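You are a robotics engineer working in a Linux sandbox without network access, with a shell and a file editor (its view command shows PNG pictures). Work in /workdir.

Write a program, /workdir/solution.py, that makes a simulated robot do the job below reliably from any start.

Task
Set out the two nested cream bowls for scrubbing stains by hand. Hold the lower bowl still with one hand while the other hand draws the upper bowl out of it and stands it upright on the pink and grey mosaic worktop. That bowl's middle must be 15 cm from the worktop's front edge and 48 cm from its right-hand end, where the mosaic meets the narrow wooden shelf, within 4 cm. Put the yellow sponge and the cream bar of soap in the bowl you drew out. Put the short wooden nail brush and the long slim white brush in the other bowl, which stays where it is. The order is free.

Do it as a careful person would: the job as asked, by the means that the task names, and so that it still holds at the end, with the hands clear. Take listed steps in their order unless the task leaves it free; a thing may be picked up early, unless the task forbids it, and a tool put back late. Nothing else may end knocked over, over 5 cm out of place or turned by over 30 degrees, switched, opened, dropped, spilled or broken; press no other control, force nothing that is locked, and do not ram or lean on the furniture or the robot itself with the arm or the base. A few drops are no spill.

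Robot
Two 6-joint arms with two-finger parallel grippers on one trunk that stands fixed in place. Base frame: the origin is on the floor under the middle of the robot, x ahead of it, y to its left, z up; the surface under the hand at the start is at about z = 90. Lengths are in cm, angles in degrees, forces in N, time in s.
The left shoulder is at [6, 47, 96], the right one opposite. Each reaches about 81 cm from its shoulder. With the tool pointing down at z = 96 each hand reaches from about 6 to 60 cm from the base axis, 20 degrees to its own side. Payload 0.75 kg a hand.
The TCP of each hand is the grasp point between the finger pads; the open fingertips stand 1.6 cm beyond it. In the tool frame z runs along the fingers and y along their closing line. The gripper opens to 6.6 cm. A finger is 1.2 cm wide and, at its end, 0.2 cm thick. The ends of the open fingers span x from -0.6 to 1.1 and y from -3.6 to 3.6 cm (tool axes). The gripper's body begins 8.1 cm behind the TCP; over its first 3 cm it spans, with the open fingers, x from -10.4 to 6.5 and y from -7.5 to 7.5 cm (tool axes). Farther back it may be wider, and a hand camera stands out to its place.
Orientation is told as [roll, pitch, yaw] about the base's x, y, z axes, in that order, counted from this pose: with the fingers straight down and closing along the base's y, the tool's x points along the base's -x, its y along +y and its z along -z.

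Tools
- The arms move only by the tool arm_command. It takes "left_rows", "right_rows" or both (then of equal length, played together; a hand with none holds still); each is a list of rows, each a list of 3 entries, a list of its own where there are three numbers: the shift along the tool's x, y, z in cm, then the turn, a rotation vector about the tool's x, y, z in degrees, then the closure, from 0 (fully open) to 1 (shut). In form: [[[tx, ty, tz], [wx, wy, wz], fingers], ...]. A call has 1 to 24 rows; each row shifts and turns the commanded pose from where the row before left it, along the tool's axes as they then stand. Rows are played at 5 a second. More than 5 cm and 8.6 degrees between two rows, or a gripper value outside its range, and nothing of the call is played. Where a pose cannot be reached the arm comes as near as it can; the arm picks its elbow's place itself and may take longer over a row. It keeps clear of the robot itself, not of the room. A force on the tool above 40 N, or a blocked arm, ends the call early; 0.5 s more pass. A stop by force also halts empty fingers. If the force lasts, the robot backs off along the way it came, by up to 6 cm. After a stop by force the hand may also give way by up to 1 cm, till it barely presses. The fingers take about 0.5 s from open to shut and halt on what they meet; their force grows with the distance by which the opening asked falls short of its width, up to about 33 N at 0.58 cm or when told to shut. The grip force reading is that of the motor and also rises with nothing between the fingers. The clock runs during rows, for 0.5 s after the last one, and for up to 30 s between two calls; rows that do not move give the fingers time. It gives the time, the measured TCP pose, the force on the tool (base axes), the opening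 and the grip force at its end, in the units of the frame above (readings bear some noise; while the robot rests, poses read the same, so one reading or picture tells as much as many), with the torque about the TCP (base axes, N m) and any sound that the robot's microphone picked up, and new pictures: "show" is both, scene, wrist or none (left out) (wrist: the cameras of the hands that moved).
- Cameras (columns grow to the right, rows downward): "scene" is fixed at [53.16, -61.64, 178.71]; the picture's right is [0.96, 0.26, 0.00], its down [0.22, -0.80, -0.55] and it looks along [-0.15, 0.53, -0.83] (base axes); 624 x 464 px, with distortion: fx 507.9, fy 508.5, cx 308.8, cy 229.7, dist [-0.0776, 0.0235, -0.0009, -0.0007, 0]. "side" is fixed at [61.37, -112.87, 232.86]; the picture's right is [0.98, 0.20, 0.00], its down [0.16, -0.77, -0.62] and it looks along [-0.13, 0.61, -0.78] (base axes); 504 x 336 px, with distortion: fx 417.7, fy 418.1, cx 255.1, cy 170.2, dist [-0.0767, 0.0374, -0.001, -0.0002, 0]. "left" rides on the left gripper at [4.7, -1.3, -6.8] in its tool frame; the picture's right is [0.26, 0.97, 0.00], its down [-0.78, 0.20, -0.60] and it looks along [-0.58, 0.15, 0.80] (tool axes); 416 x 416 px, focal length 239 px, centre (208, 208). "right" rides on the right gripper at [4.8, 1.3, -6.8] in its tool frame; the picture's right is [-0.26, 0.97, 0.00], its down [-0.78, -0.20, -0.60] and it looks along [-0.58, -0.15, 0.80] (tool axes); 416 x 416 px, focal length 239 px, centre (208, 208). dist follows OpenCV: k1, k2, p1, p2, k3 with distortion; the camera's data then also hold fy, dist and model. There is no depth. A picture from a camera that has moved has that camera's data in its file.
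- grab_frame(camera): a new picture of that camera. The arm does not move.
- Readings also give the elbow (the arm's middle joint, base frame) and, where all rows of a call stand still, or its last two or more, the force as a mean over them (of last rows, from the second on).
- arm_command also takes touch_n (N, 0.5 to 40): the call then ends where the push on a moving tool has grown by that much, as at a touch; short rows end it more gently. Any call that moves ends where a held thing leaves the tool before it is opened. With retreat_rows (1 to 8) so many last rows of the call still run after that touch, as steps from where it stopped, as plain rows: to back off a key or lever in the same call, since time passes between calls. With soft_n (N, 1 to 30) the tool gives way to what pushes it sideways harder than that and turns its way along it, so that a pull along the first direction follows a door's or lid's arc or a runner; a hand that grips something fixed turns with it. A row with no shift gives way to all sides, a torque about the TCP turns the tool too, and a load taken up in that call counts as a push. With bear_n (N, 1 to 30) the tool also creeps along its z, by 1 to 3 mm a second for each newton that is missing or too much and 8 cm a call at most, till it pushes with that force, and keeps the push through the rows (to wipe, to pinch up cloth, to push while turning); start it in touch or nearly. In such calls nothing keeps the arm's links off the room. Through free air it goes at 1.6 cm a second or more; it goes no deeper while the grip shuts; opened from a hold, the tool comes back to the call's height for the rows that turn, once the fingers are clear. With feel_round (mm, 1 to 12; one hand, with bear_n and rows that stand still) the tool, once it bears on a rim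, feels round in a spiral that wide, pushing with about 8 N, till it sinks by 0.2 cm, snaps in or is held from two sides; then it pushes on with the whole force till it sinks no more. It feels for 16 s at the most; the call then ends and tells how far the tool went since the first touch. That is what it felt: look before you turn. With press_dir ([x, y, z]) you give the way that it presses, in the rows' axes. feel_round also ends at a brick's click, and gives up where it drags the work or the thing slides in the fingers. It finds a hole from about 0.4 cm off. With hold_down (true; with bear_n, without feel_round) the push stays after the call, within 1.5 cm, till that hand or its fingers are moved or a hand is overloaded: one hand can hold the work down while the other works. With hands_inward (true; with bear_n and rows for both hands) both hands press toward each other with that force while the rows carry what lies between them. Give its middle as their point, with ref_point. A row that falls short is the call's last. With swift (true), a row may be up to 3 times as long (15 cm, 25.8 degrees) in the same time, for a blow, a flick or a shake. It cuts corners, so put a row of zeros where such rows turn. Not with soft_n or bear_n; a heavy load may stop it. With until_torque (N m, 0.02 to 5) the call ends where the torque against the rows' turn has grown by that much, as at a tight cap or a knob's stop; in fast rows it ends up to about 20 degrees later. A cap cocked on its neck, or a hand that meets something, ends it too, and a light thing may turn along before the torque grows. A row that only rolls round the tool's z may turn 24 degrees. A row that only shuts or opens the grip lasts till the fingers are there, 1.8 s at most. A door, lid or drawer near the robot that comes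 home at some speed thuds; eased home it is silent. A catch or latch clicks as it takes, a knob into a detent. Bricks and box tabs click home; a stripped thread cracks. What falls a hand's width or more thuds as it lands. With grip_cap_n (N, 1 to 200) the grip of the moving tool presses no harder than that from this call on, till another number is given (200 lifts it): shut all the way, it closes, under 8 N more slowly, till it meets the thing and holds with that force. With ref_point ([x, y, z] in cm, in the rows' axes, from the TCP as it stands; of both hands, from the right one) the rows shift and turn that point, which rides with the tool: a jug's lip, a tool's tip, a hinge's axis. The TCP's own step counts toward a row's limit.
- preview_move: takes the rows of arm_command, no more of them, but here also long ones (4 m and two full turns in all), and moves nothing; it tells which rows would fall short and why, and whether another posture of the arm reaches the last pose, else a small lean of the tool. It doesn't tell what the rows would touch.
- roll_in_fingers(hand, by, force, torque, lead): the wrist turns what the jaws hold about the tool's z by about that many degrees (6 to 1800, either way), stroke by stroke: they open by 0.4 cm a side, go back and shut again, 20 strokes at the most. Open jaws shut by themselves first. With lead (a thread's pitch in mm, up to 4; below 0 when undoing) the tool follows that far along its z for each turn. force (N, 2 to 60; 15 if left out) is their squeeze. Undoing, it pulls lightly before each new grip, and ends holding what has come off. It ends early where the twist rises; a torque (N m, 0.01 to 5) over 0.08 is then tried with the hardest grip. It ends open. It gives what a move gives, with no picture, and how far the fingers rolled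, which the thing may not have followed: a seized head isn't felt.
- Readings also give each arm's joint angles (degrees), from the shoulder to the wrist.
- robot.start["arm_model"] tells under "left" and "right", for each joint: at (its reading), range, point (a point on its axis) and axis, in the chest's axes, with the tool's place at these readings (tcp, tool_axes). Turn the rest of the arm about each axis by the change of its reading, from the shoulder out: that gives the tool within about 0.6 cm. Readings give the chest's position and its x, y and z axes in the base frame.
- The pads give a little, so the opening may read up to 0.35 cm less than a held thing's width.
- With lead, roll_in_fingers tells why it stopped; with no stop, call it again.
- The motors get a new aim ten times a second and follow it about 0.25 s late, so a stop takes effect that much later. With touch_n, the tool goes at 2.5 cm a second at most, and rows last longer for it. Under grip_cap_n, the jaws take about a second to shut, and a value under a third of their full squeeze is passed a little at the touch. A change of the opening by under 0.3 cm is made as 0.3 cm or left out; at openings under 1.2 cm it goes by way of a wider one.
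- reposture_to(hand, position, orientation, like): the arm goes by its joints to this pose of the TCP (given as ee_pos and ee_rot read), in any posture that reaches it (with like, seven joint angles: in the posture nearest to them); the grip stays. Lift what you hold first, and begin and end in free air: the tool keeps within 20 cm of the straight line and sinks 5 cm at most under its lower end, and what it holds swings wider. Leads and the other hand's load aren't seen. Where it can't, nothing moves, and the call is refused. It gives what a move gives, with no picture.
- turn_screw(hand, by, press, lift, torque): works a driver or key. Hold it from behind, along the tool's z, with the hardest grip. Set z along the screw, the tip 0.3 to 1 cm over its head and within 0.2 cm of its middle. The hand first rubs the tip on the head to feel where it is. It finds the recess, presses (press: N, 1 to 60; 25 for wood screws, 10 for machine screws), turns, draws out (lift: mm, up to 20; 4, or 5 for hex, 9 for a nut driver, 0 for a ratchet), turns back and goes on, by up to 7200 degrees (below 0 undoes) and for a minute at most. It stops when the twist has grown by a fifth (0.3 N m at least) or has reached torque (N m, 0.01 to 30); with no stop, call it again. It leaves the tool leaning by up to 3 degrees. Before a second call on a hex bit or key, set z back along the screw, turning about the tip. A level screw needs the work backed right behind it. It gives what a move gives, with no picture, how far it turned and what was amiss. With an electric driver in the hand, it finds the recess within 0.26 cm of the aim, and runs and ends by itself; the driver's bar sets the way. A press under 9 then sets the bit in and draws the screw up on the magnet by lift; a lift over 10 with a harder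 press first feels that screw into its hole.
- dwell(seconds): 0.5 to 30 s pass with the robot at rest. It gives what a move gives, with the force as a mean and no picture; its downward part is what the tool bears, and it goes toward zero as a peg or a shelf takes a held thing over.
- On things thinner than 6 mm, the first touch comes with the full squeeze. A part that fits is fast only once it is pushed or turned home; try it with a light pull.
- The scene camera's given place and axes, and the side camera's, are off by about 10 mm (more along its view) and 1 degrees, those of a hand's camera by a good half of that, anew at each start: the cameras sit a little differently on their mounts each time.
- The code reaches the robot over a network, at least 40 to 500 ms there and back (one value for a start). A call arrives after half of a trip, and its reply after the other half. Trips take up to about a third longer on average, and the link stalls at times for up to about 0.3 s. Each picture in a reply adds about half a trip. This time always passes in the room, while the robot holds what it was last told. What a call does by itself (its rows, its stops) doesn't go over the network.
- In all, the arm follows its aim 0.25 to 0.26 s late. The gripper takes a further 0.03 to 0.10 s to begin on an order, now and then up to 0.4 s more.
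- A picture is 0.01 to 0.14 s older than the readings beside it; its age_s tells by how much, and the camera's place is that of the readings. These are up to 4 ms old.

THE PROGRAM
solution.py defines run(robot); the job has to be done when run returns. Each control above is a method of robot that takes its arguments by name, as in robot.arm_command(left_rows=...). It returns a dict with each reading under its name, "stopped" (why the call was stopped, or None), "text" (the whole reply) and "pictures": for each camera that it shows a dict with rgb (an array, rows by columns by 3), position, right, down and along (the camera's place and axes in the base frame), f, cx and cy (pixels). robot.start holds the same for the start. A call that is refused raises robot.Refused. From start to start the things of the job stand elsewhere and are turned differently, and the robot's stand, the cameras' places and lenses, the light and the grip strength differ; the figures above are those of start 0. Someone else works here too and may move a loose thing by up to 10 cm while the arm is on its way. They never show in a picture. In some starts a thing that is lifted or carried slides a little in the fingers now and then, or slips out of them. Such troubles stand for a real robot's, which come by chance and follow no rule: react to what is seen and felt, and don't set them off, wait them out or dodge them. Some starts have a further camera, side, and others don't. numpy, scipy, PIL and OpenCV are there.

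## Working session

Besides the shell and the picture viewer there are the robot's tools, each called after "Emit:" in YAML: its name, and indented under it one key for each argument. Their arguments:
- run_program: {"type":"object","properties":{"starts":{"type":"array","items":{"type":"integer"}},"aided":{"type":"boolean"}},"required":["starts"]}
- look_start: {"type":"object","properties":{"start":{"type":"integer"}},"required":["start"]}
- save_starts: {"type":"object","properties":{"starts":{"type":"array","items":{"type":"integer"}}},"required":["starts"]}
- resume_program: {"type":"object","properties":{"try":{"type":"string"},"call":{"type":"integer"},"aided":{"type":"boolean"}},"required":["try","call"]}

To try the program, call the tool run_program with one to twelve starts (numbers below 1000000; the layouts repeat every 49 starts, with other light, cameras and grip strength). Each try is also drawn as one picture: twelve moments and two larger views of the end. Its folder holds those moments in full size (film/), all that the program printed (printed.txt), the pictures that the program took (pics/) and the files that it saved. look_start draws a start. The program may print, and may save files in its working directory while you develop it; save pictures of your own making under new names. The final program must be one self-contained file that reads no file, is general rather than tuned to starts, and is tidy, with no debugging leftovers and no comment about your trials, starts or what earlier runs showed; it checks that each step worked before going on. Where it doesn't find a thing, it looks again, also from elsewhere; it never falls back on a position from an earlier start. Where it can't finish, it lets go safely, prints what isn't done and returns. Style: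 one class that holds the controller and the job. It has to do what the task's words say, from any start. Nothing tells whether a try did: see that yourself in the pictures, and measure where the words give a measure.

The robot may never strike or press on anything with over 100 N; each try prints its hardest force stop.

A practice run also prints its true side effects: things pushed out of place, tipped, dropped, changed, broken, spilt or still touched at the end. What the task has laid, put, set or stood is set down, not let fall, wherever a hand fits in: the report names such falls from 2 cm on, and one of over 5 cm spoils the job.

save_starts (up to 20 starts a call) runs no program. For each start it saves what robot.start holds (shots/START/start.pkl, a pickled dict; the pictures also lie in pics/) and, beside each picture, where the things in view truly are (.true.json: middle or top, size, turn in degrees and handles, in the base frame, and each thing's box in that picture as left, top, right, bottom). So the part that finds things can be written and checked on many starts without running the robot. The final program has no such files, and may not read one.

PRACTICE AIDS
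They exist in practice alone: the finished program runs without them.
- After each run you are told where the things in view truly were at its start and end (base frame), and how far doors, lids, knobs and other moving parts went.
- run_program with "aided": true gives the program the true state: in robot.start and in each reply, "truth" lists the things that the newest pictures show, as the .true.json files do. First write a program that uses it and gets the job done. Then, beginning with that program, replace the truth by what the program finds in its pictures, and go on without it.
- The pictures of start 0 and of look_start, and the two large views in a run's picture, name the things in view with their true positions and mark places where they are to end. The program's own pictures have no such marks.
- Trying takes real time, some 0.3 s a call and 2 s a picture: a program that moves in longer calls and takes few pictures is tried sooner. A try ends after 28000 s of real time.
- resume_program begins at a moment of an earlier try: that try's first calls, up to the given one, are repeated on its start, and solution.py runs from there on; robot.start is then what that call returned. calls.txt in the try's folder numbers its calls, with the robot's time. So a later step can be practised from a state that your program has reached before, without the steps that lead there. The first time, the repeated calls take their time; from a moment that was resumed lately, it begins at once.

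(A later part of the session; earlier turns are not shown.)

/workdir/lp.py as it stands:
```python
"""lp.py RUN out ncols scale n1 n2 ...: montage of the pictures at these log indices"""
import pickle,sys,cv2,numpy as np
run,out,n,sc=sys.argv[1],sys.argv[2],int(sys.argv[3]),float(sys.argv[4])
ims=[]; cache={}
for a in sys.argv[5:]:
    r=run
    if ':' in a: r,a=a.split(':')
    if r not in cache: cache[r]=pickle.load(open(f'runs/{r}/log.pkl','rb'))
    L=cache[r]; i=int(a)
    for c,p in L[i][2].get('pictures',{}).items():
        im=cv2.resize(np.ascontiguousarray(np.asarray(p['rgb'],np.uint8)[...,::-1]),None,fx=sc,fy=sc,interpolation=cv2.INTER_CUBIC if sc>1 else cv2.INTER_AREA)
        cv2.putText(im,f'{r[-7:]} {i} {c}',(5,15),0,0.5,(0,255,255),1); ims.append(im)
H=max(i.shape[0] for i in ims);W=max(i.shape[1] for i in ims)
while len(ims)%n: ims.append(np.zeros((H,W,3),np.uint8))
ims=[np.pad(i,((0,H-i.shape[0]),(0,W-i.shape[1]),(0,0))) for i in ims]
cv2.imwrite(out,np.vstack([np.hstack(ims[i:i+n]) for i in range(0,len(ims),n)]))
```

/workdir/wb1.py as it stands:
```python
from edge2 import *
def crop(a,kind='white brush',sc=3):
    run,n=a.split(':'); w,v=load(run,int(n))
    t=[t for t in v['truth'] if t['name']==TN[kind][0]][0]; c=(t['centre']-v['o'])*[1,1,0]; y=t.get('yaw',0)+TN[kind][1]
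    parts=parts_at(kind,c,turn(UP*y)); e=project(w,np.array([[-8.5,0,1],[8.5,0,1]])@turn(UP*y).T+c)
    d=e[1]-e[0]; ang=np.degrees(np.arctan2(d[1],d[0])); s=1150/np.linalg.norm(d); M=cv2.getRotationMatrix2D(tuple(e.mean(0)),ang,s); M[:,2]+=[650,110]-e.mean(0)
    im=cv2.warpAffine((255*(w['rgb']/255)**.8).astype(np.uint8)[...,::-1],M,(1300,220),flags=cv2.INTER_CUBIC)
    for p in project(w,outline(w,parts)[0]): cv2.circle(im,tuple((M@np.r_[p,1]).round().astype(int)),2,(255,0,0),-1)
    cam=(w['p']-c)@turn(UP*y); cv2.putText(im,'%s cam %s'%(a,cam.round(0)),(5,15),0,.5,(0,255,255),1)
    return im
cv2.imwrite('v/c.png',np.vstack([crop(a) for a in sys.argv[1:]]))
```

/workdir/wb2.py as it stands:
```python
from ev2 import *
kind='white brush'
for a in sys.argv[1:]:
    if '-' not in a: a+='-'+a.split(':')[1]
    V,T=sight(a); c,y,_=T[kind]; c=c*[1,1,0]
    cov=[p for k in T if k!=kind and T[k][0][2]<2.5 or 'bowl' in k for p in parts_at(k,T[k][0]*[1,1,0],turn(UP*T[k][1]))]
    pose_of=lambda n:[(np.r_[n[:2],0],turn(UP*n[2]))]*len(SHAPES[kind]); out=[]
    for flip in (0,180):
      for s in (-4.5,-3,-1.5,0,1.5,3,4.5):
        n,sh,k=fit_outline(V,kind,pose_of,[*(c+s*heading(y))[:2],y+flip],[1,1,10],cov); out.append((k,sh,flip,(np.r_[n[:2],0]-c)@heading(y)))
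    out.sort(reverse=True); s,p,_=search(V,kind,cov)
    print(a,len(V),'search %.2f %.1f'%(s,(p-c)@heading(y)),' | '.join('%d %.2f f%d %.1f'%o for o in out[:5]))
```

View /workdir/runs/029_start133/film.png

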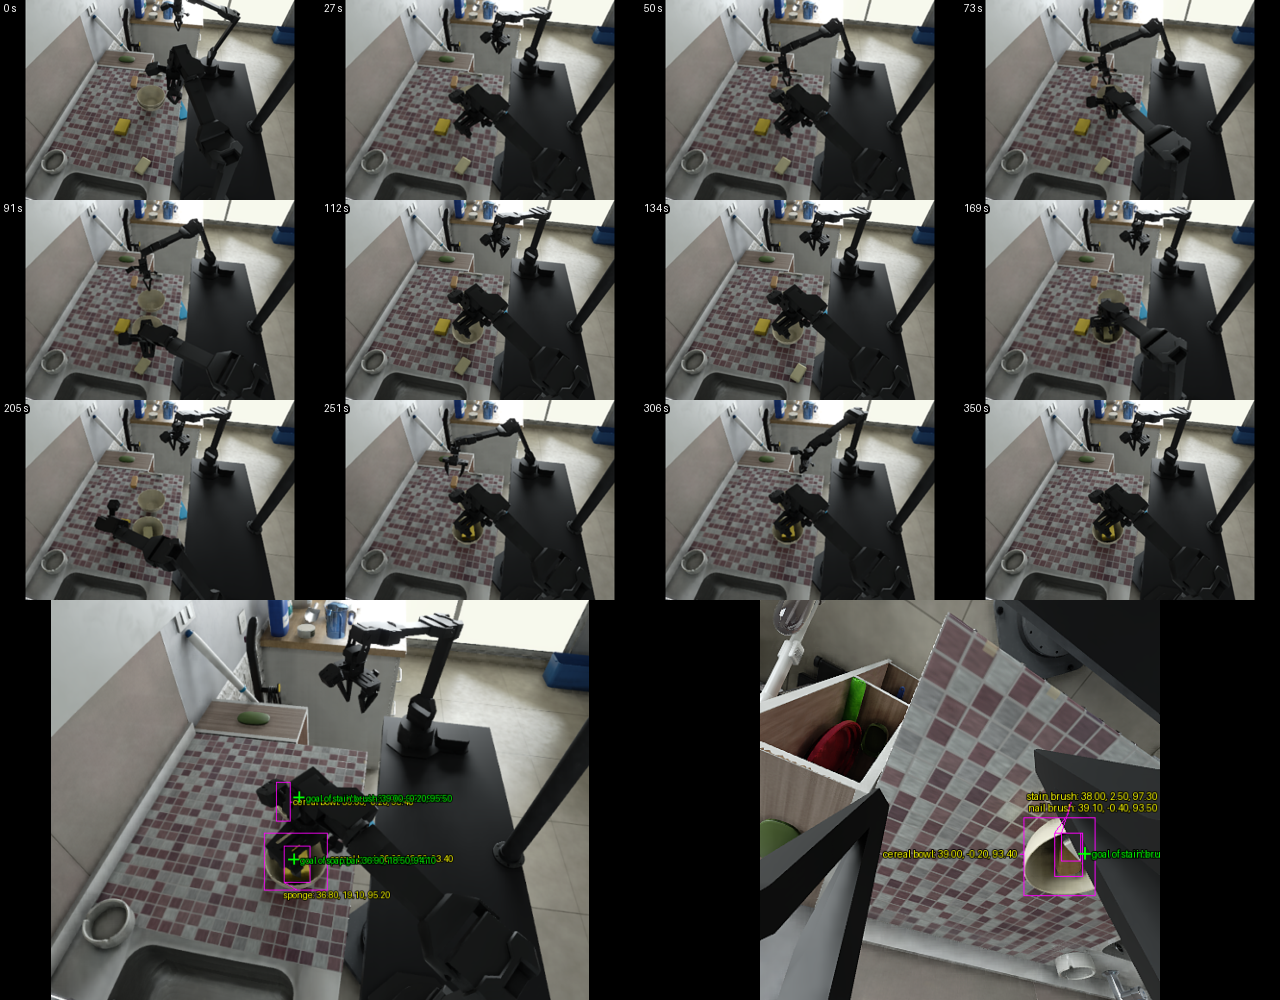

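```bash
cd /workdir && python lp.py 029_start133 v/a.png 3 1.2 188 190 191 192 194 197; cat src/c1_colour.py | sed -n 1,309p; grep -n 'white' runs/029_start133/dev.txt | cut -c1-150 | head -60
```

```text
# ---------------------------------------------------------------- the things' shapes

def rounded_block(length, width, low, high, corner, chamfer):
    """The corner points of a block along x."""
    angles = np.radians((np.arange(4)[:, None] * 90 + [0, 30, 60, 90]).ravel())
    middles = np.repeat([[1, 1], [-1, 1], [-1, -1], [1, -1]], 4, 0) * [length / 2 - corner, width / 2 - corner]
    ring = np.column_stack([np.cos(angles), np.sin(angles)])
    return np.vstack([np.column_stack([middles + ring * (corner - inset), np.full(16, z)]) for z, inset in
                      ((low, chamfer), (low + chamfer, 0), (high - chamfer, 0), (high, chamfer))])


def circle(radius, z, count=48):
    angles = np.linspace(0, 2 * np.pi, count, endpoint=False)
    return np.column_stack([radius * np.cos(angles), radius * np.sin(angles), np.full(count, z)])


RIM_RADIUS, RIM_HEIGHT, WALL, NEST = 7.45, 6.8, 0.35, 2.5
# A bowl's outside as radius and height.
PROFILE = np.array([[3.3, 0], [3.66, 0.5], [4.16, 1], [4.84, 1.5], [5.37, 2], [5.87, 2.5], [6.24, 3], [6.54, 3.5],
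                    [6.79, 4], [6.98, 4.5], [7.16, 5], [7.3, 5.5], [7.4, 6.1], [RIM_RADIUS, RIM_HEIGHT - 0.05]])
BOWL = np.vstack([circle(*ring) for ring in PROFILE])
# The middle line of the white brush's handle; its head lies toward x.
HANDLE = np.array([[-7.8, -0.1, 0.6], [-5.3, -0.2, 1.0], [-3, -0.33, 1.65], [-1, -0.36, 1.76], [1, -0.29, 1.65],
                   [4, -0.05, 1.4]])
HANDLE_RINGS = HANDLE[:, None] + circle(1, 0, 12)[:, [2, 0, 1]] * [0, 0.62, 0.52]
# The sponge is thicker toward x.
WEDGE = rounded_block(9.2, 5.95, 0, 2.8, 0.3, 0.2)
WEDGE[:, 2] *= 1 + 0.074 * WEDGE[:, 0]

BOWLS = ('lower bowl', 'upper bowl')
ROUND = (*BOWLS, 'stack')
LOPSIDED = ('sponge', 'white brush')
# The turns about its length with which a thing may lie after a fall.
ROLLS = {'sponge': (0, 90), 'nail brush': (0, 180, 90), 'white brush': (0, 90, -90, 180)}
# The mix of yellowness, redness and brightness by which each thing stands out in a bowl, and by how much at least.
SIGNS = {'sponge': ((1, 0, 0), 0.4), 'soap': ((0, 0, 1), 0.6), 'nail brush': ((0, 2, 0), 0.13),
         'white brush': ((-2, 0, 0), 0.18)}
# Each thing as it lies on the worktop: the convex parts that show its colour.
SHAPES = {
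    'lower bowl': [BOWL],
    'upper bowl': [BOWL],
    'stack': [BOWL, BOWL + UP * NEST],
    'sponge': [WEDGE],
    'soap': [rounded_block(7.4, 4.6, 0, 2.0, 0.9, 0.45)],
    'nail brush': [rounded_block(9.5, 3.6, 1.4, 3.4, 1.0, 0.35)],
    'white brush': [rounded_block(3.8, 1.3, 0.1, 2.0, 0.1, 0.05) + [5.9, 0, 0]]
                   + [HANDLE_RINGS[k:k + 2].reshape(-1, 3) for k in range(len(HANDLE) - 1)],
}


def parts_at(kind, place, axes):
    return [part @ axes.T + place for part in SHAPES[kind]]


def silhouette(view, parts, grow=0):
    mask = np.zeros(view['rgb'].shape[:2], np.uint8)
    for part in parts:
        part = part[(part - view['p']) @ view['R'][:, 2] > 0.5]
        if len(part) > 2:
            cv2.fillConvexPoly(mask, cv2.convexHull((8 * project(view, part)).astype(np.int32)), 1, shift=3)
    return cv2.dilate(mask, np.ones((2 * grow + 1, 2 * grow + 1), np.uint8)) > 0


def outline(view, parts):
    """Points on the silhouette of convex parts: their places, their outward directions in the picture, their parts."""
    hulls, points, normals, owners = [], [], [], []
    for owner, part in enumerate(parts):
        part = part[(part - view['p']) @ view['R'][:, 2] > 0.5]
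        pixels = project(view, part).astype(np.float32)
        order = cv2.convexHull(pixels, returnPoints=False)[:, 0] if len(part) > 2 else []
        hulls.append(pixels[order])
        for a, b in zip(order, np.roll(order, -1)):
            length = min(np.linalg.norm(pixels[b] - pixels[a]) / 3, np.linalg.norm(part[b] - part[a]) / 0.25)
            count = int(length + 0.7)
            for share in (np.arange(count) + 0.5) / max(count, 1):
                points.append(part[a] + share * (part[b] - part[a]))
                normals.append(unit((pixels[b] - pixels[a])[::-1] * [1, -1]))
                owners.append(owner)
    points, normals, owners = np.reshape(points, (-1, 3)), np.reshape(normals, (-1, 2)), np.array(owners, int)
    pixels = project(view, points)
    keep = in_picture(view, pixels, 4)
    for other, hull in enumerate(hulls):
        for k in np.flatnonzero(keep & (owners != other) & (len(hull) > 2)):
            keep[k] = cv2.pointPolygonTest(hull, (pixels[k] + normals[k]).tolist(), False) < 0
    return points[keep], normals[keep], owners[keep]


# ---------------------------------------------------------------- finding the things

def chroma(log):
    """Yellowness, redness and brightness of logarithmic colours."""
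    red, green, blue = np.moveaxis(log, -1, 0)
    return np.stack([(red + green) / 2 - blue, red - green, green], -1)


def add_colours(view):
    """Give a registered view its colours relative to the grey tiles nearby, and what lies under each pixel."""
    height, width = view['hidden'].shape
    ground = on_plane(view, rays(view, np.mgrid[:height, :width].reshape(2, -1).T[:, ::-1])).reshape(height, width, 3)
    colour = chroma(blur(view['log'], 0.7))
    row, column = tile_counts(ground)
    inset = 0.5 - np.maximum(abs(row % 1 - 0.5), abs(column % 1 - 0.5))
    mosaic = on_mosaic(ground, -0.2) & (np.linalg.norm(ground - view['p'], axis=-1) < 4.5 * view['p'][2])
    chosen = np.flatnonzero(mosaic & ~view['hidden'] & (inset > 0.22))
    chosen = chosen[np.linspace(0, len(chosen) - 1, 900).astype(int)]
    points, tiles = ground.reshape(-1, 3)[chosen], colour.reshape(-1, 3)[chosen]
    pink = on_pink(points)
    plain = tiles[:, 2] > np.percentile(tiles[:, 2], 85) - 1.3
    plain &= tiles[:, 0] < np.percentile(tiles[plain, 0], 15) + 0.13
    to_pink = np.array([0.04, 0.19, -0.45])
    if min((plain & pink).sum(), (plain & ~pink).sum()) > 30:
        to_pink = np.median(tiles[plain & pink], 0) - np.median(tiles[plain & ~pink], 0)
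    grey = tiles - pink[:, None] * to_pink
    usual = np.median(grey[plain], 0)
    trust = plain / (1 + np.sum(((grey - usual) / [0.07, 0.07, 0.5]) ** 2, 1)) ** 2
    coarse = np.clip(ground[6::12, 6::12, None, :2], 0, [DEPTH, FRONT_WIDTH])
    weight = trust * np.exp(-np.sum((coarse - points[:, :2]) ** 2, -1) / 80)
    field = (weight @ grey + usual) / (weight.sum(-1, keepdims=True) + 1)
    colour = colour - cv2.resize(field.astype(np.float32), (width, height))
    view.update(colour=colour, mosaic=mosaic, grout=inset < 0.13, pink=on_pink(ground, 0.13), to_pink=to_pink,
                hidden=view['hidden'] | (cv2.dilate((colour[..., 2] < -1.05).astype(np.uint8), np.ones((3, 3))) > 0))
    return view


def ramp(value, low, high):
    return np.clip((value - low) / (high - low), 0, 1)


def creaminess(view, kind):
    """How yellowish each pixel is. Cream things turn white where they are overexposed."""
    cream = view['colour'] @ [1, -0.3, 0]
    if kind in ROUND or kind == 'soap':
        cream += 0.3 * ramp(blur(view['rgb'][..., 1], 0.7), 140, 250) * ramp(view['colour'][..., 2], 0, 0.45)
    return cream


def likeness(view, kind):
    """How much each pixel has the thing's colour, from 0 to 1."""
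    _, red, bright = np.moveaxis(view['colour'], -1, 0)
    cream = creaminess(view, kind)
    if kind == 'sponge':
        return ramp(cream, 0.45, 0.75)
    if kind == 'nail brush':
        return ramp(cream, 0.1, 0.36) * ramp(red, 0.09, 0.15) * ramp(cream, 0.75, 0.6)
    if kind == 'white brush':
        pale = bright - 1.5 * red + 2 * np.clip(cream, -0.05, 0.05)
        over_pink = ramp(pale / (1.5 * view['to_pink'][1] - view['to_pink'][2]), -0.65, -0.25)
        return np.where(view['pink'], over_pink, 0.15 + 0.85 * ramp(pale, -0.05, 0.45)) * ramp(cream, 0.2, 0.13)
    return ramp(cream, 0.03, 0.17) * ramp(cream, 0.45, 0.35) * ramp(red, 0.19, 0.13)


def evidence(view, kind, covered):
    """For each pixel: 1 speaks for the thing, -1 against it."""
    votes = 2 * likeness(view, kind).astype(np.float32) - 1
    if kind == 'nail brush':
        bristles = int(1.5 * view['f'][0] / view['p'][2]) * 2 + 1
        votes = cv2.morphologyEx(votes, cv2.MORPH_CLOSE, cv2.getStructuringElement(cv2.MORPH_ELLIPSE, (bristles,) * 2))
    votes = np.where(view['mosaic'], votes, np.minimum(votes, 0) * (kind != 'white brush'))
    if kind == 'white brush':
        votes = np.where(view['grout'], 0.5 * votes, votes)
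    if kind in BOWLS:
        covered = covered | (likeness(view, 'sponge') + likeness(view, 'nail brush') > 0.5)
    return np.where(view['hidden'] | covered, 0, votes).astype(np.float32)


def probes(kind):
    """Points inside a thing, and points around it."""
    if kind == 'white brush':
        x = np.linspace(-7.3, 7.3, 19)
        line = np.column_stack([x, np.interp(x, *HANDLE.T[:2]), np.interp(x, *HANDLE.T[::2]).round(0).clip(0.8, 1.6)])
        return line, np.vstack([line[::2] + [0, 1.7, 0], line[::2] - [0, 1.7, 0], line[[0, -1]] * [1.25, 1, 1]])
    if kind in ROUND:
        brim = RIM_HEIGHT + NEST * (kind == 'stack') - 0.3
        inside = np.vstack([circle(6.8, brim, 16), circle(3.5, brim, 8), circle(5.8, 3, 8), circle(3.2, 0.8, 6)])
        return inside, circle(9.2, brim, 16)
    low, high = SHAPES[kind][0].min(0), SHAPES[kind][0].max(0)
    box = np.stack(np.meshgrid(np.linspace(-1, 1, 5), [-1, 0, 1], [0]), -1).reshape(-1, 3)
    rim = box[abs(box).max(1) == 1]
    return box * (high - 0.6) + UP * (low + high) / 2, rim * (high + 1.5) + UP * (low + high) / 2


def search(views, kind, covers, near=None):
    """The best place and yaw for a thing on the worktop, with a score of 1 for a clear view of it.
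    covers holds the parts of other things; near limits the search to the surroundings of a place."""
    scale, pad = 2.5, 25
    low, high = np.array([0.0, 0.0]), np.array([REACHED_DEPTH, FRONT_WIDTH + 1])
    if near is not None:
        low, high = near[:2] - 11, near[:2] + 11
    grid = ground_grid(*np.transpose([low - pad / scale, high + pad / scale]), scale)
    inside, around = probes(kind)
    layers = {z: np.zeros(grid.shape[:2], np.float32) for z in inside[:, 2]}
    seen = np.zeros(grid.shape[:2], np.float32)
    for view in views:
        votes = evidence(view, kind, silhouette(view, covers, 2))
        for z in layers:
            points = grid + UP * z
            pixels = project(view, points)
            visible = in_picture(view, pixels) & ((points - view['p']) @ view['R'][:, 2] > 1)
            layers[z] += blur(sample(votes, pixels) * visible, 0.5)
            seen += blur(1.0 * (sample(abs(votes), pixels) * visible > 0), 3) / len(layers)
    rows, columns = np.array(grid.shape[:2]) - 2 * pad

    def mean_at(points, axes):
        shifts = (points @ axes.T * scale).round().astype(int) + pad
        return sum(layers[z][i:i + rows, j:j + columns] for (i, j, _), z in zip(shifts, points[:, 2])) / len(points)

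    best = (-1.0, None, 0.0)
    for yaw in [0] if kind in ROUND else range(0, 360, 4) if kind == 'white brush' else range(0, 180, 6):
        axes = turn(UP * yaw)
        within, without = mean_at(inside, axes), mean_at(around, axes)
        score = (within + np.minimum(within, -without)) / 2
        score = score / np.sqrt(np.maximum(seen[pad:pad + rows, pad:pad + columns], 1))
        i, j = np.unravel_index(score.argmax(), score.shape)
        if score[i, j] > best[0]:
            best = float(score[i, j]), grid[i + pad, j + pad], yaw
    return best


def edges(view, kind, parts, covered, reach):
    """Where the picture shows the parts' outline, at most reach cm from where it is expected.
    Returns the outline's points, directions and parts, the pixels seen, and how many points were in view."""
    points, normals, owners = outline(view, parts)
    pixels = project(view, points)
    gain = view['f'][0] / np.median((np.vstack(parts) - view['p']) @ view['R'][:, 2]).clip(5)
    half = int(2 * max(reach * gain, 1.5)) + 3
    strip = pixels[:, None] + np.arange(-half, half + 1)[:, None] * 0.5 * normals[:, None]
    blocked = view['hidden'] | covered
    if kind == 'white brush':
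        profile = np.stack([sample(view['colour'][..., k], strip) for k in range(3)], -1) @ [2, -1.5, 1]
        step, least = abs(profile[:, :-6] - profile[:, 6:]), 0.07
        grout = sample((view['grout'] & view['mosaic']).astype(np.float32), strip) > 0.5
        step *= np.where(grout[:, 6:] | grout[:, 3:-3], 0.25, 1)
    else:
        profile = sample(creaminess(view, kind), strip)
        step, least = profile[:, :-6] - profile[:, 6:], {'sponge': 0.25, 'nail brush': 0.12}.get(kind, 0.05)
    clear = sample(blocked.astype(np.float32), strip).max(1, initial=0) == 0
    offset, strength = peak_offset(step)
    good = clear & (strength > least) & (abs(offset) < half - 3.5)
    return points[good], normals[good], owners[good], (pixels + normals * offset[:, None] * 0.5)[good], clear.sum()


def fit_outline(views, kind, pose_of, start, leeway, covers=(), reaches=(0.9, 0.5, 0.25)):
    """Refine the numbers from which pose_of makes the (place, axes) of each part. leeway tells how far each may be
    off. Returns them, the share of the outline in view that agrees, and how many of its points do."""
    numbers, leeway = np.array(start, float), np.array(leeway, float)
    covered = [silhouette(view, covers, 2) for view in views]
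    for reach in reaches:
        poses = pose_of(numbers)
        parts = [part @ axes.T + place for part, (place, axes) in zip(SHAPES[kind], poses)]
        found = [edges(view, kind, parts, mask, reach) for view, mask in zip(views, covered)]
        own = []
        for points, _, owners, _, _ in found:
            places, axes = (np.array(column)[owners] for column in zip(*poses))
            own.append(np.einsum('nij,ni->nj', axes, points - places))

        def misfit(trial):
            places, axes = (np.array(column) for column in zip(*pose_of(trial)))
            gaps = []
            for view, local, (_, normals, owners, seen, _) in zip(views, own, found):
                points = np.einsum('nij,nj->ni', axes[owners], local) + places[owners]
                gain = view['f'][0] / np.linalg.norm(points - view['p'], axis=1)
                gaps.append(np.sum((project(view, points) - seen) * normals, 1) / np.hypot(0.6, 0.07 * gain))
            gaps, scale = np.concatenate(gaps), max(1, 3 * reach)
            return np.r_[np.sign(gaps) * scale * np.sqrt(np.log1p((gaps / scale) ** 2)), (trial - start) / leeway]

        fit = least_squares(misfit, numbers, x_scale=leeway, max_nfev=15)
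        numbers = fit.x
    agreeing = np.sum(abs(fit.fun[:-len(numbers)]) < 1.1)
    return numbers, agreeing / max(sum(f[-1] for f in found), 12), agreeing


def fit_lying(views, kind, place, yaw, covers=(), slides=(0,), either_way=True):
    """Refine the place and yaw of a thing that lies on the worktop, on whichever side. slides are the shifts along
    its length to start from. Returns place and yaw, and the share of the outline that agrees."""
    def fit(roll, flip, slide):
        rolled, points = turn([roll, 0, 0]), np.vstack(SHAPES[kind])
        middle = (points[:, 2].min() + points[:, 2].max()) / 2
        shift = [0, middle * rolled[2, 1], -(points @ rolled[2]).min() if roll else 0]

        def pose_of(numbers):
            level = turn(UP * numbers[2])
            return [(np.r_[numbers[:2], 0] + level @ shift, level @ rolled)] * len(SHAPES[kind])

        start = [*(place + slide * heading(yaw))[:2], yaw + flip]
        return fit_outline(views, kind, pose_of, start, [1, 1, 10], covers)

    fits, flips = [], (0, 180) if either_way and kind in LOPSIDED else (0,)
    for roll in ROLLS.get(kind, (0,)):
        fits += [fit(roll, flip, slide) for flip in flips for slide in slides]
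        numbers, share, _ = max(fits, key=lambda result: result[2] * result[1] ** 0.3)
        if share > (0.62 if kind == 'white brush' else 0.8):
            break
    return np.r_[numbers[:2], 0], numbers[2], share


def shows_in_bowl(view, kind, pose, bowl):
    """Whether a thing, at about this pose, stands out against the inside of the bowl at that place."""
    mix, least = SIGNS[kind]
    signal = view['colour'] @ np.float32(mix)
    opening = silhouette(view, [circle(RIM_RADIUS - 0.6, RIM_HEIGHT) + bowl])
    for shift in box_points(*[np.arange(-1.5, 1.6, 0.5)] * 2, [0]):
        parts = parts_at(kind, pose[0] + shift, pose[1])
        own = silhouette(view, parts) & opening
        around = silhouette(view, parts, 8) & opening & ~own
        if min(own.sum(), around.sum()) > 150 and np.median(signal[own]) - np.median(signal[around]) > least:
            return True
    return False
8:      s white 0.74
9:      f white n7 0.60
16:      white brush true [21.7  3.3  1.3] t0 err [0.09 0.3  0.  ] -1
59:      s white 0.60
60:      f white n4 0.64
66:      white brush true [21.7  3.3  1.3] t0 err [-0.74  0.6   0.  ] -3 
86:      s white 0.61
87:      f white n4 0.64
93:      white brush true [21.7  3.3  1.3] t0 err [0.13 0.44 0.  ] -1 
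129:      s white 0.60
130:      f white n4 0.59
136:      white brush true [21.7  3.3  1.3] t0 err [0.1  0.13 0.  ] 2 
171:      s white 0.60
172:      f white n4 0.61
178:      white brush true [21.7  3.3  1.3] t0 err [0.19 0.4  0.  ] -1 
212:      s white 0.54
213:      f white n4 0.54
219:      white brush true [21.7  3.3  1.3] t0 err [5.08 0.01 0.  ] 179 
221:      f white n1 0.48
222:194 301s watch white brush True 
223:      white brush true [21.7  3.3  1.3] t0 err [ 4.74 -0.1   0.  ] -180
224:      f white n1 0.58
225:197 306s watch white brush True 
226:      white brush true [21.7  3.3  1.3] t0 err [ 4.78 -0.12  0.  ] -180
227:203 315s shut_on right white brush True r [14.58  3.09  0.35] lag [ 0.09 -0.12 -0.09] w 1.33 
228:      white brush true [21.7  3.3  1.3] t0 err [ 4.77 -0.21  0.  ] 179
229:203 315s feels_right right white brush True r [14.58  3.09  0.35] lag [ 0.09 -0.12 -0.09] w 1.33 
230:      white brush true [21.7  3.3  1.3] t0 err [ 4.77 -0.21  0.  ] 179
231:204 318s take right white brush True r [14.63  2.92  9.38] lag [ 0.03 -0.16 -0.65] w 1.30 
232:      white brush true [21.6  3.5 10.2] t1 err [ 4.65  0.07 -0.01] 178
237:219 339s shut_on right white brush False r [13.08 25.11 12.75] lag [ 0.16 -0.07 -0.18] w 0.03 
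238:      white brush true [15.  32.5  7.3] t7 err [ 4.72 -0.33 -1.49] -179
240:220 341s lay right white brush lower bowl  r [12.95 25.07 12.86] lag [ 0.03 -0.11 -0.07] w 6.55 
241:      white brush true [15.  32.5  7.3] t7 err [ 4.72 -0.33 -1.49] -179 
243:221 341s note_arrival white brush lower bowl  
244:      white brush true [15.  32.5  7.3] t7 err [ 4.78 -0.37 -0.77] -179 
253:      s white 0.01
259:      white brush true [15.  32.5  7.3] t7 err [ 4.55 -0.24 -0.77] -179 
```

View /workdir/v/a.png

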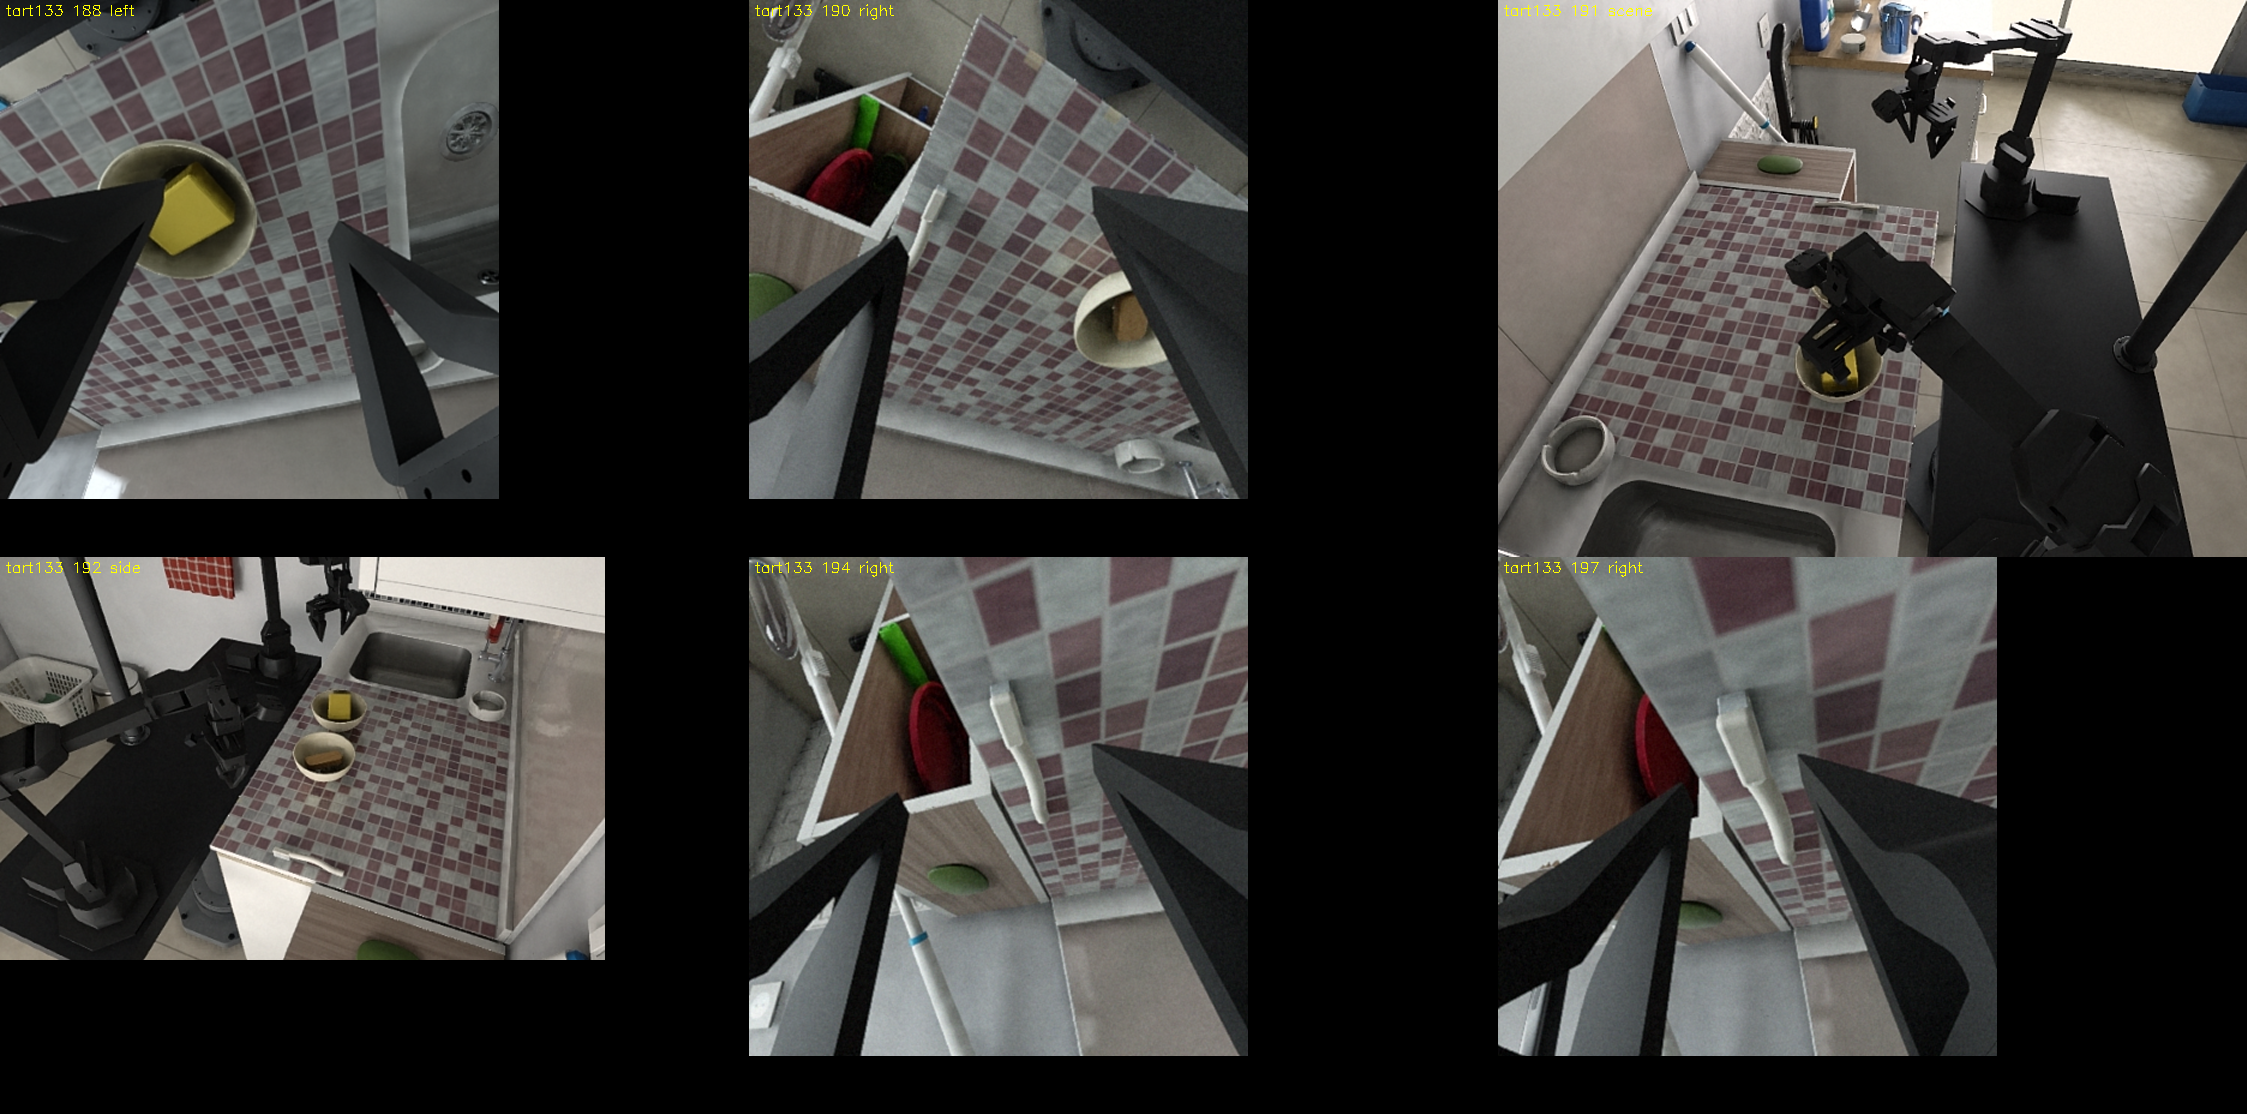

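```bash
cd /workdir && wc -l replay.py rp.py rp2.py wb1.py wb2.py wb3.py mkrec.py arr3.py; cat replay.py mkrec.py wb3.py arr3.py; ls data; ls runs | tr '\n' ' '
```

```text
  26 replay.py
  18 rp.py
  22 rp2.py
  11 wb1.py
  12 wb2.py
  22 wb3.py
  21 mkrec.py
  24 arr3.py
 156 total
import pickle,sys,io,contextlib,os,numpy as np
class Fake:
    class Refused(Exception): pass
    def __init__(s,L): s.L=L; s.i=0; s.start=L[0][2]
    def __getattr__(s,n):
        def f(**k):
            s.i+=1; assert s.L[s.i][0]==n,(s.i,n,s.L[s.i][0]); return s.L[s.i][2]
        return f
def views(run):
    """Every registration of a run: the guess, the result and the truth."""
    L=pickle.load(open(f'runs/{run}/log.pkl','rb')); G={}; exec(open(f'runs/{run}/solution.py').read(),G)
    F=Fake(L); out=[]; old=G['register']
    w=[t for t in L[0][2]['truth'] if t['name']=='mosaic worktop'][0]['top']; o=np.array([w[0]-26,w[1]-34,90])
    slim=lambda v:None if v is None else {k:(v[k].astype(np.uint8) if k=='rgb' else v[k]) for k in v if k!='log'}
    def register(view,hidden,spread):
        v=old(view,hidden,spread)
        out.append(dict(guess=slim({**view,'hidden':hidden}),view=slim(v),spread=spread,truth=L[F.i][2].get('truth',[]),o=o,n=F.i,hand=L[F.i][1].get('camera','fixed'),run=run))
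        return v
    G['register']=register; d=os.getcwd(); os.chdir('/tmp')
    try:
        with contextlib.redirect_stdout(io.StringIO()): G['run'](F)
    except Exception as e: print(run,repr(e))
    os.chdir(d); return out
if __name__=='__main__':
    for r in sys.argv[1:]:
        V=views(r); print(r,[(v['n'],v['hand'][0],v['view'] and v['view'].get('agreeing')) for v in V]); pickle.dump(V,open(f'data/{r}.pkl','wb'))
"""mkrec.py RUN...: every call of recognise/watch for loose things, with its views and the truth -> data/rec_RUN.pkl"""
import pickle,sys,io,contextlib,os,numpy as np
from replay import Fake
for run in sys.argv[1:]:
    L=pickle.load(open(f'/workdir/runs/{run}/log.pkl','rb')); G={}; exec(open(f'/workdir/runs/{run}/solution.py').read(),G)
    F=Fake(L); J=G['Job']; out=[]; store={}
    def slim(v):
        if id(v) not in store: store[id(v)]=(v,{k:(v[k].astype(np.uint8) if k=='rgb' else v[k]) for k in('rgb','p','R','f','c','dist','hidden')})
        return store[id(v)][1]
    def hook(meth):
        old=getattr(J,meth)
        def f(s,name,views,*a,**k):
            if meth=='recognise' or sys._getframe(1).f_code.co_name!='recognise':
                out.append(dict(how=meth,name=name,views=[slim(v) for v in views],things=dict(s.things),holder=dict(s.holder),T=dict(G['truth'](s)),n=F.i,run=run,nested=s.nested,args=a))
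            return old(s,name,views,*a,**k)
        setattr(J,meth,f)
    hook('recognise'); hook('fit_thing'); os.chdir('/tmp')
    try:
        with contextlib.redirect_stdout(io.StringIO()): G['run'](F)
    except Exception as e: print(run,repr(e))
    pickle.dump(out,open(f'/workdir/data/rec_{run}.pkl','wb')); print(run,len(out),F.i,len(L))
"""wb3.py: white brush, true and false candidates"""
import pickle,sys,glob,numpy as np,cv2,time
np.set_printoptions(precision=2,suppress=True,linewidth=220)
for f in('a_mosaic','b_fingers','c1_colour'): exec(open(f'src/{f}.py').read())
def full(v):
    w=dict(v); w['rgb']=v['rgb'].astype(np.float32); w['log']=np.log(w['rgb']+6); return add_colours(w)
def cases(pat,name):
    for f in sorted(glob.glob(f'data/rec_{pat}.pkl')):
        for c in pickle.load(open(f,'rb')):
            if c['name']==name: yield c
def covers(c,name): return [p for k,pose in c['things'].items() if k!=name for p in parts_at(k,*pose)]
if __name__=='__main__':
  seen={}
  for c in cases(sys.argv[1],'white brush'):
    t,y,tilt=c['T']['white brush']; inb=t[2]>2.5
    key=(c['run'],inb,c['how'],len(c['views']),'upper bowl' in c['things'] and c['nested']); seen[key]=seen.get(key,0)+1
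    if seen[key]>(1 if c['how']=='recognise' else 2): continue
    V=[full(v) for v in c['views']]; cov=covers(c,'white brush'); t0=time.time()
    if c['how']=='recognise': s,p,yw=search(V,'white brush',cov); sl=np.arange(-4.5,5,1.5)
    else: s,p,yw,sl=0,*c['args'][:2],(0,)
    p2,y2,sh=fit_lying(V,'white brush',p,yw,cov,sl)
    print(c['run'],c['n'],c['how'][:3],len(V),'IN' if inb else '  ','s %.2f fit %.2f'%(s,sh),p2[:2] if inb else ((p2-t)@turn(UP*y))[:2],'%.0f'%((y2-y*(not inb)+180)%360-180),'%.1fs'%(time.time()-t0),flush=True)
from offl import *
import glob
np.set_printoptions(precision=2)
SIGNS={'soap':(0,0,1),'sponge':(1,0,0),'nail brush':(0,2,0),'white brush':(-2,0,0)}
def contrast(view,name,pose,bowl):
    signal=view['colour']@np.float32(SIGNS[name]); opening=silhouette(view,[circle(RIM_RADIUS-.6,RIM_HEIGHT)+bowl])
    best=0,None
    for shift in box_points(*[np.arange(-1.5,1.6,.5)]*2,[0]):
        parts=parts_at(name,pose[0]+shift,pose[1]); own=silhouette(view,parts); band=silhouette(view,parts,8)&~own&opening; own&=opening
        if min(own.sum(),band.sum())>150:
            c=np.median(signal[own])-np.median(signal[band])
            if c>best[0]: best=c,shift
    return best[0]
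D={}
for d in sorted(glob.glob('runs/024*')):
    A=pickle.load(open(d+'/after.pkl','rb'))
    for name,bowl,v,things,holder,T in A: v['colour']=v['colour'].astype(np.float32)
    for name,bowl,v,things,holder,T in A:
        p=things[name]; rel=p[0]-things[bowl][0]
        row=[contrast(v,name,p,things[bowl][0])]
        for n2,b2,v2,th2,*_ in A:
            if n2!=name: row.append(contrast(v2,name,(th2[b2][0]+rel,p[1]),th2[b2][0]))
        D.setdefault(name,[]).append(row)
for n in D: print(n,[x for x in ERRANDS if x!=n]); print(np.array(D[n]).T)
008_start0.pkl
010_start0.pkl
011_start0.pkl
012_start0.pkl
012_start4.pkl
013_start0.pkl
013_start1.pkl
013_start14.pkl
013_start4.pkl
014_start0.pkl
014_start4.pkl
015_start0.pkl
015_start4.pkl
017_start0.pkl
017_start4.pkl
018_start1.pkl
018_start2.pkl
018_start3.pkl
018_start5.pkl
018_start6.pkl
018_start7.pkl
020_start12.pkl
020_start8.pkl
020_start9.pkl
021_start15.pkl
021_start18.pkl
021_start20.pkl
021_start22.pkl
021_start24.pkl
arr_022_start20.pkl
arr_022_start22.pkl
arr_022_start25.pkl
arr_022_start26.pkl
arr_022_start29.pkl
arr_022_start30.pkl
arr_022_start31.pkl
arr_022_start32.pkl
arr_022_start33.pkl
arr_022_start34.pkl
arr_023_start14.pkl
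arr_023_start19.pkl
arr_023_start38.pkl
arr_023_start4.pkl
fr_014_start0.pk
fr_014_start4.pk
fr_015_start0.pk
fr_015_start4.pk
plan3_new.pkl
plan3_old.pkl
plan5_a.npy
plan5_b.npy
plan5_c.npy
rec_018_start1.pkl
rec_018_start2.pkl
rec_018_start5.pkl
rec_018_start6.pkl
rec_019_start14.pkl
rec_019_start2.pkl
rec_019_start27.pkl
rec_019_start28.pkl
rec_019_start3.pkl
rec_019_start7.pkl
shots.pkl
002_start1 004_start0 005_start1 005_start4 005_start9 006_start0 007_start0 008_start0 009_start0 009_start1 009_start2 009_start3 009_start4 009_start5 010_start0 011_start0 012_start0 012_start4 013_start0 013_start1 013_start14 013_start4 014_start0 014_start4 015_start0 015_start4 016_start0 016_start4 017_start0 017_start4 018_start1 018_start2 018_start3 018_start5 018_start6 018_start7 019_start14 019_start2 019_start27 019_start28 019_start3 019_start7 020_start10 020_start11 020_start12 020_start13 020_start14 020_start2 020_start8 020_start9 021_start15 021_start16 021_start17 021_start18 021_start19 021_start20 021_start21 021_start22 021_start23 021_start24 022_start20 022_start22 022_start25 022_start26 022_start29 022_start30 022_start31 022_start32 022_start33 022_start34 023_start0 023_start14 023_start19 023_start36 023_start38 023_start4 024_start1 024_start17 024_start19 024_start3 024_start35 024_start37 024_start39 024_start5 024_start6 024_start7 025_start53 025_start57 025_start58 025_start59 025_start60 025_start61 025_start62 025_start64 025_start65 025_start67 025_start70 025_start72 026_start100 026_start112 026_start118 026_start120 026_start122 026_start124 026_start125 026_start126 026_start129 026_start134 026_start136 026_start98 027_start102 027_start103 027_start112 027_start120 027_start125 027_start127 027_start68 027_start76 028_start102 028_start109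 028_start111 028_start120 028_start133 028_start54 028_start63 028_start68 028_start74 028_start81 029_start102 029_start120 029_start133 029_start53 029_start71 029_start84 
```

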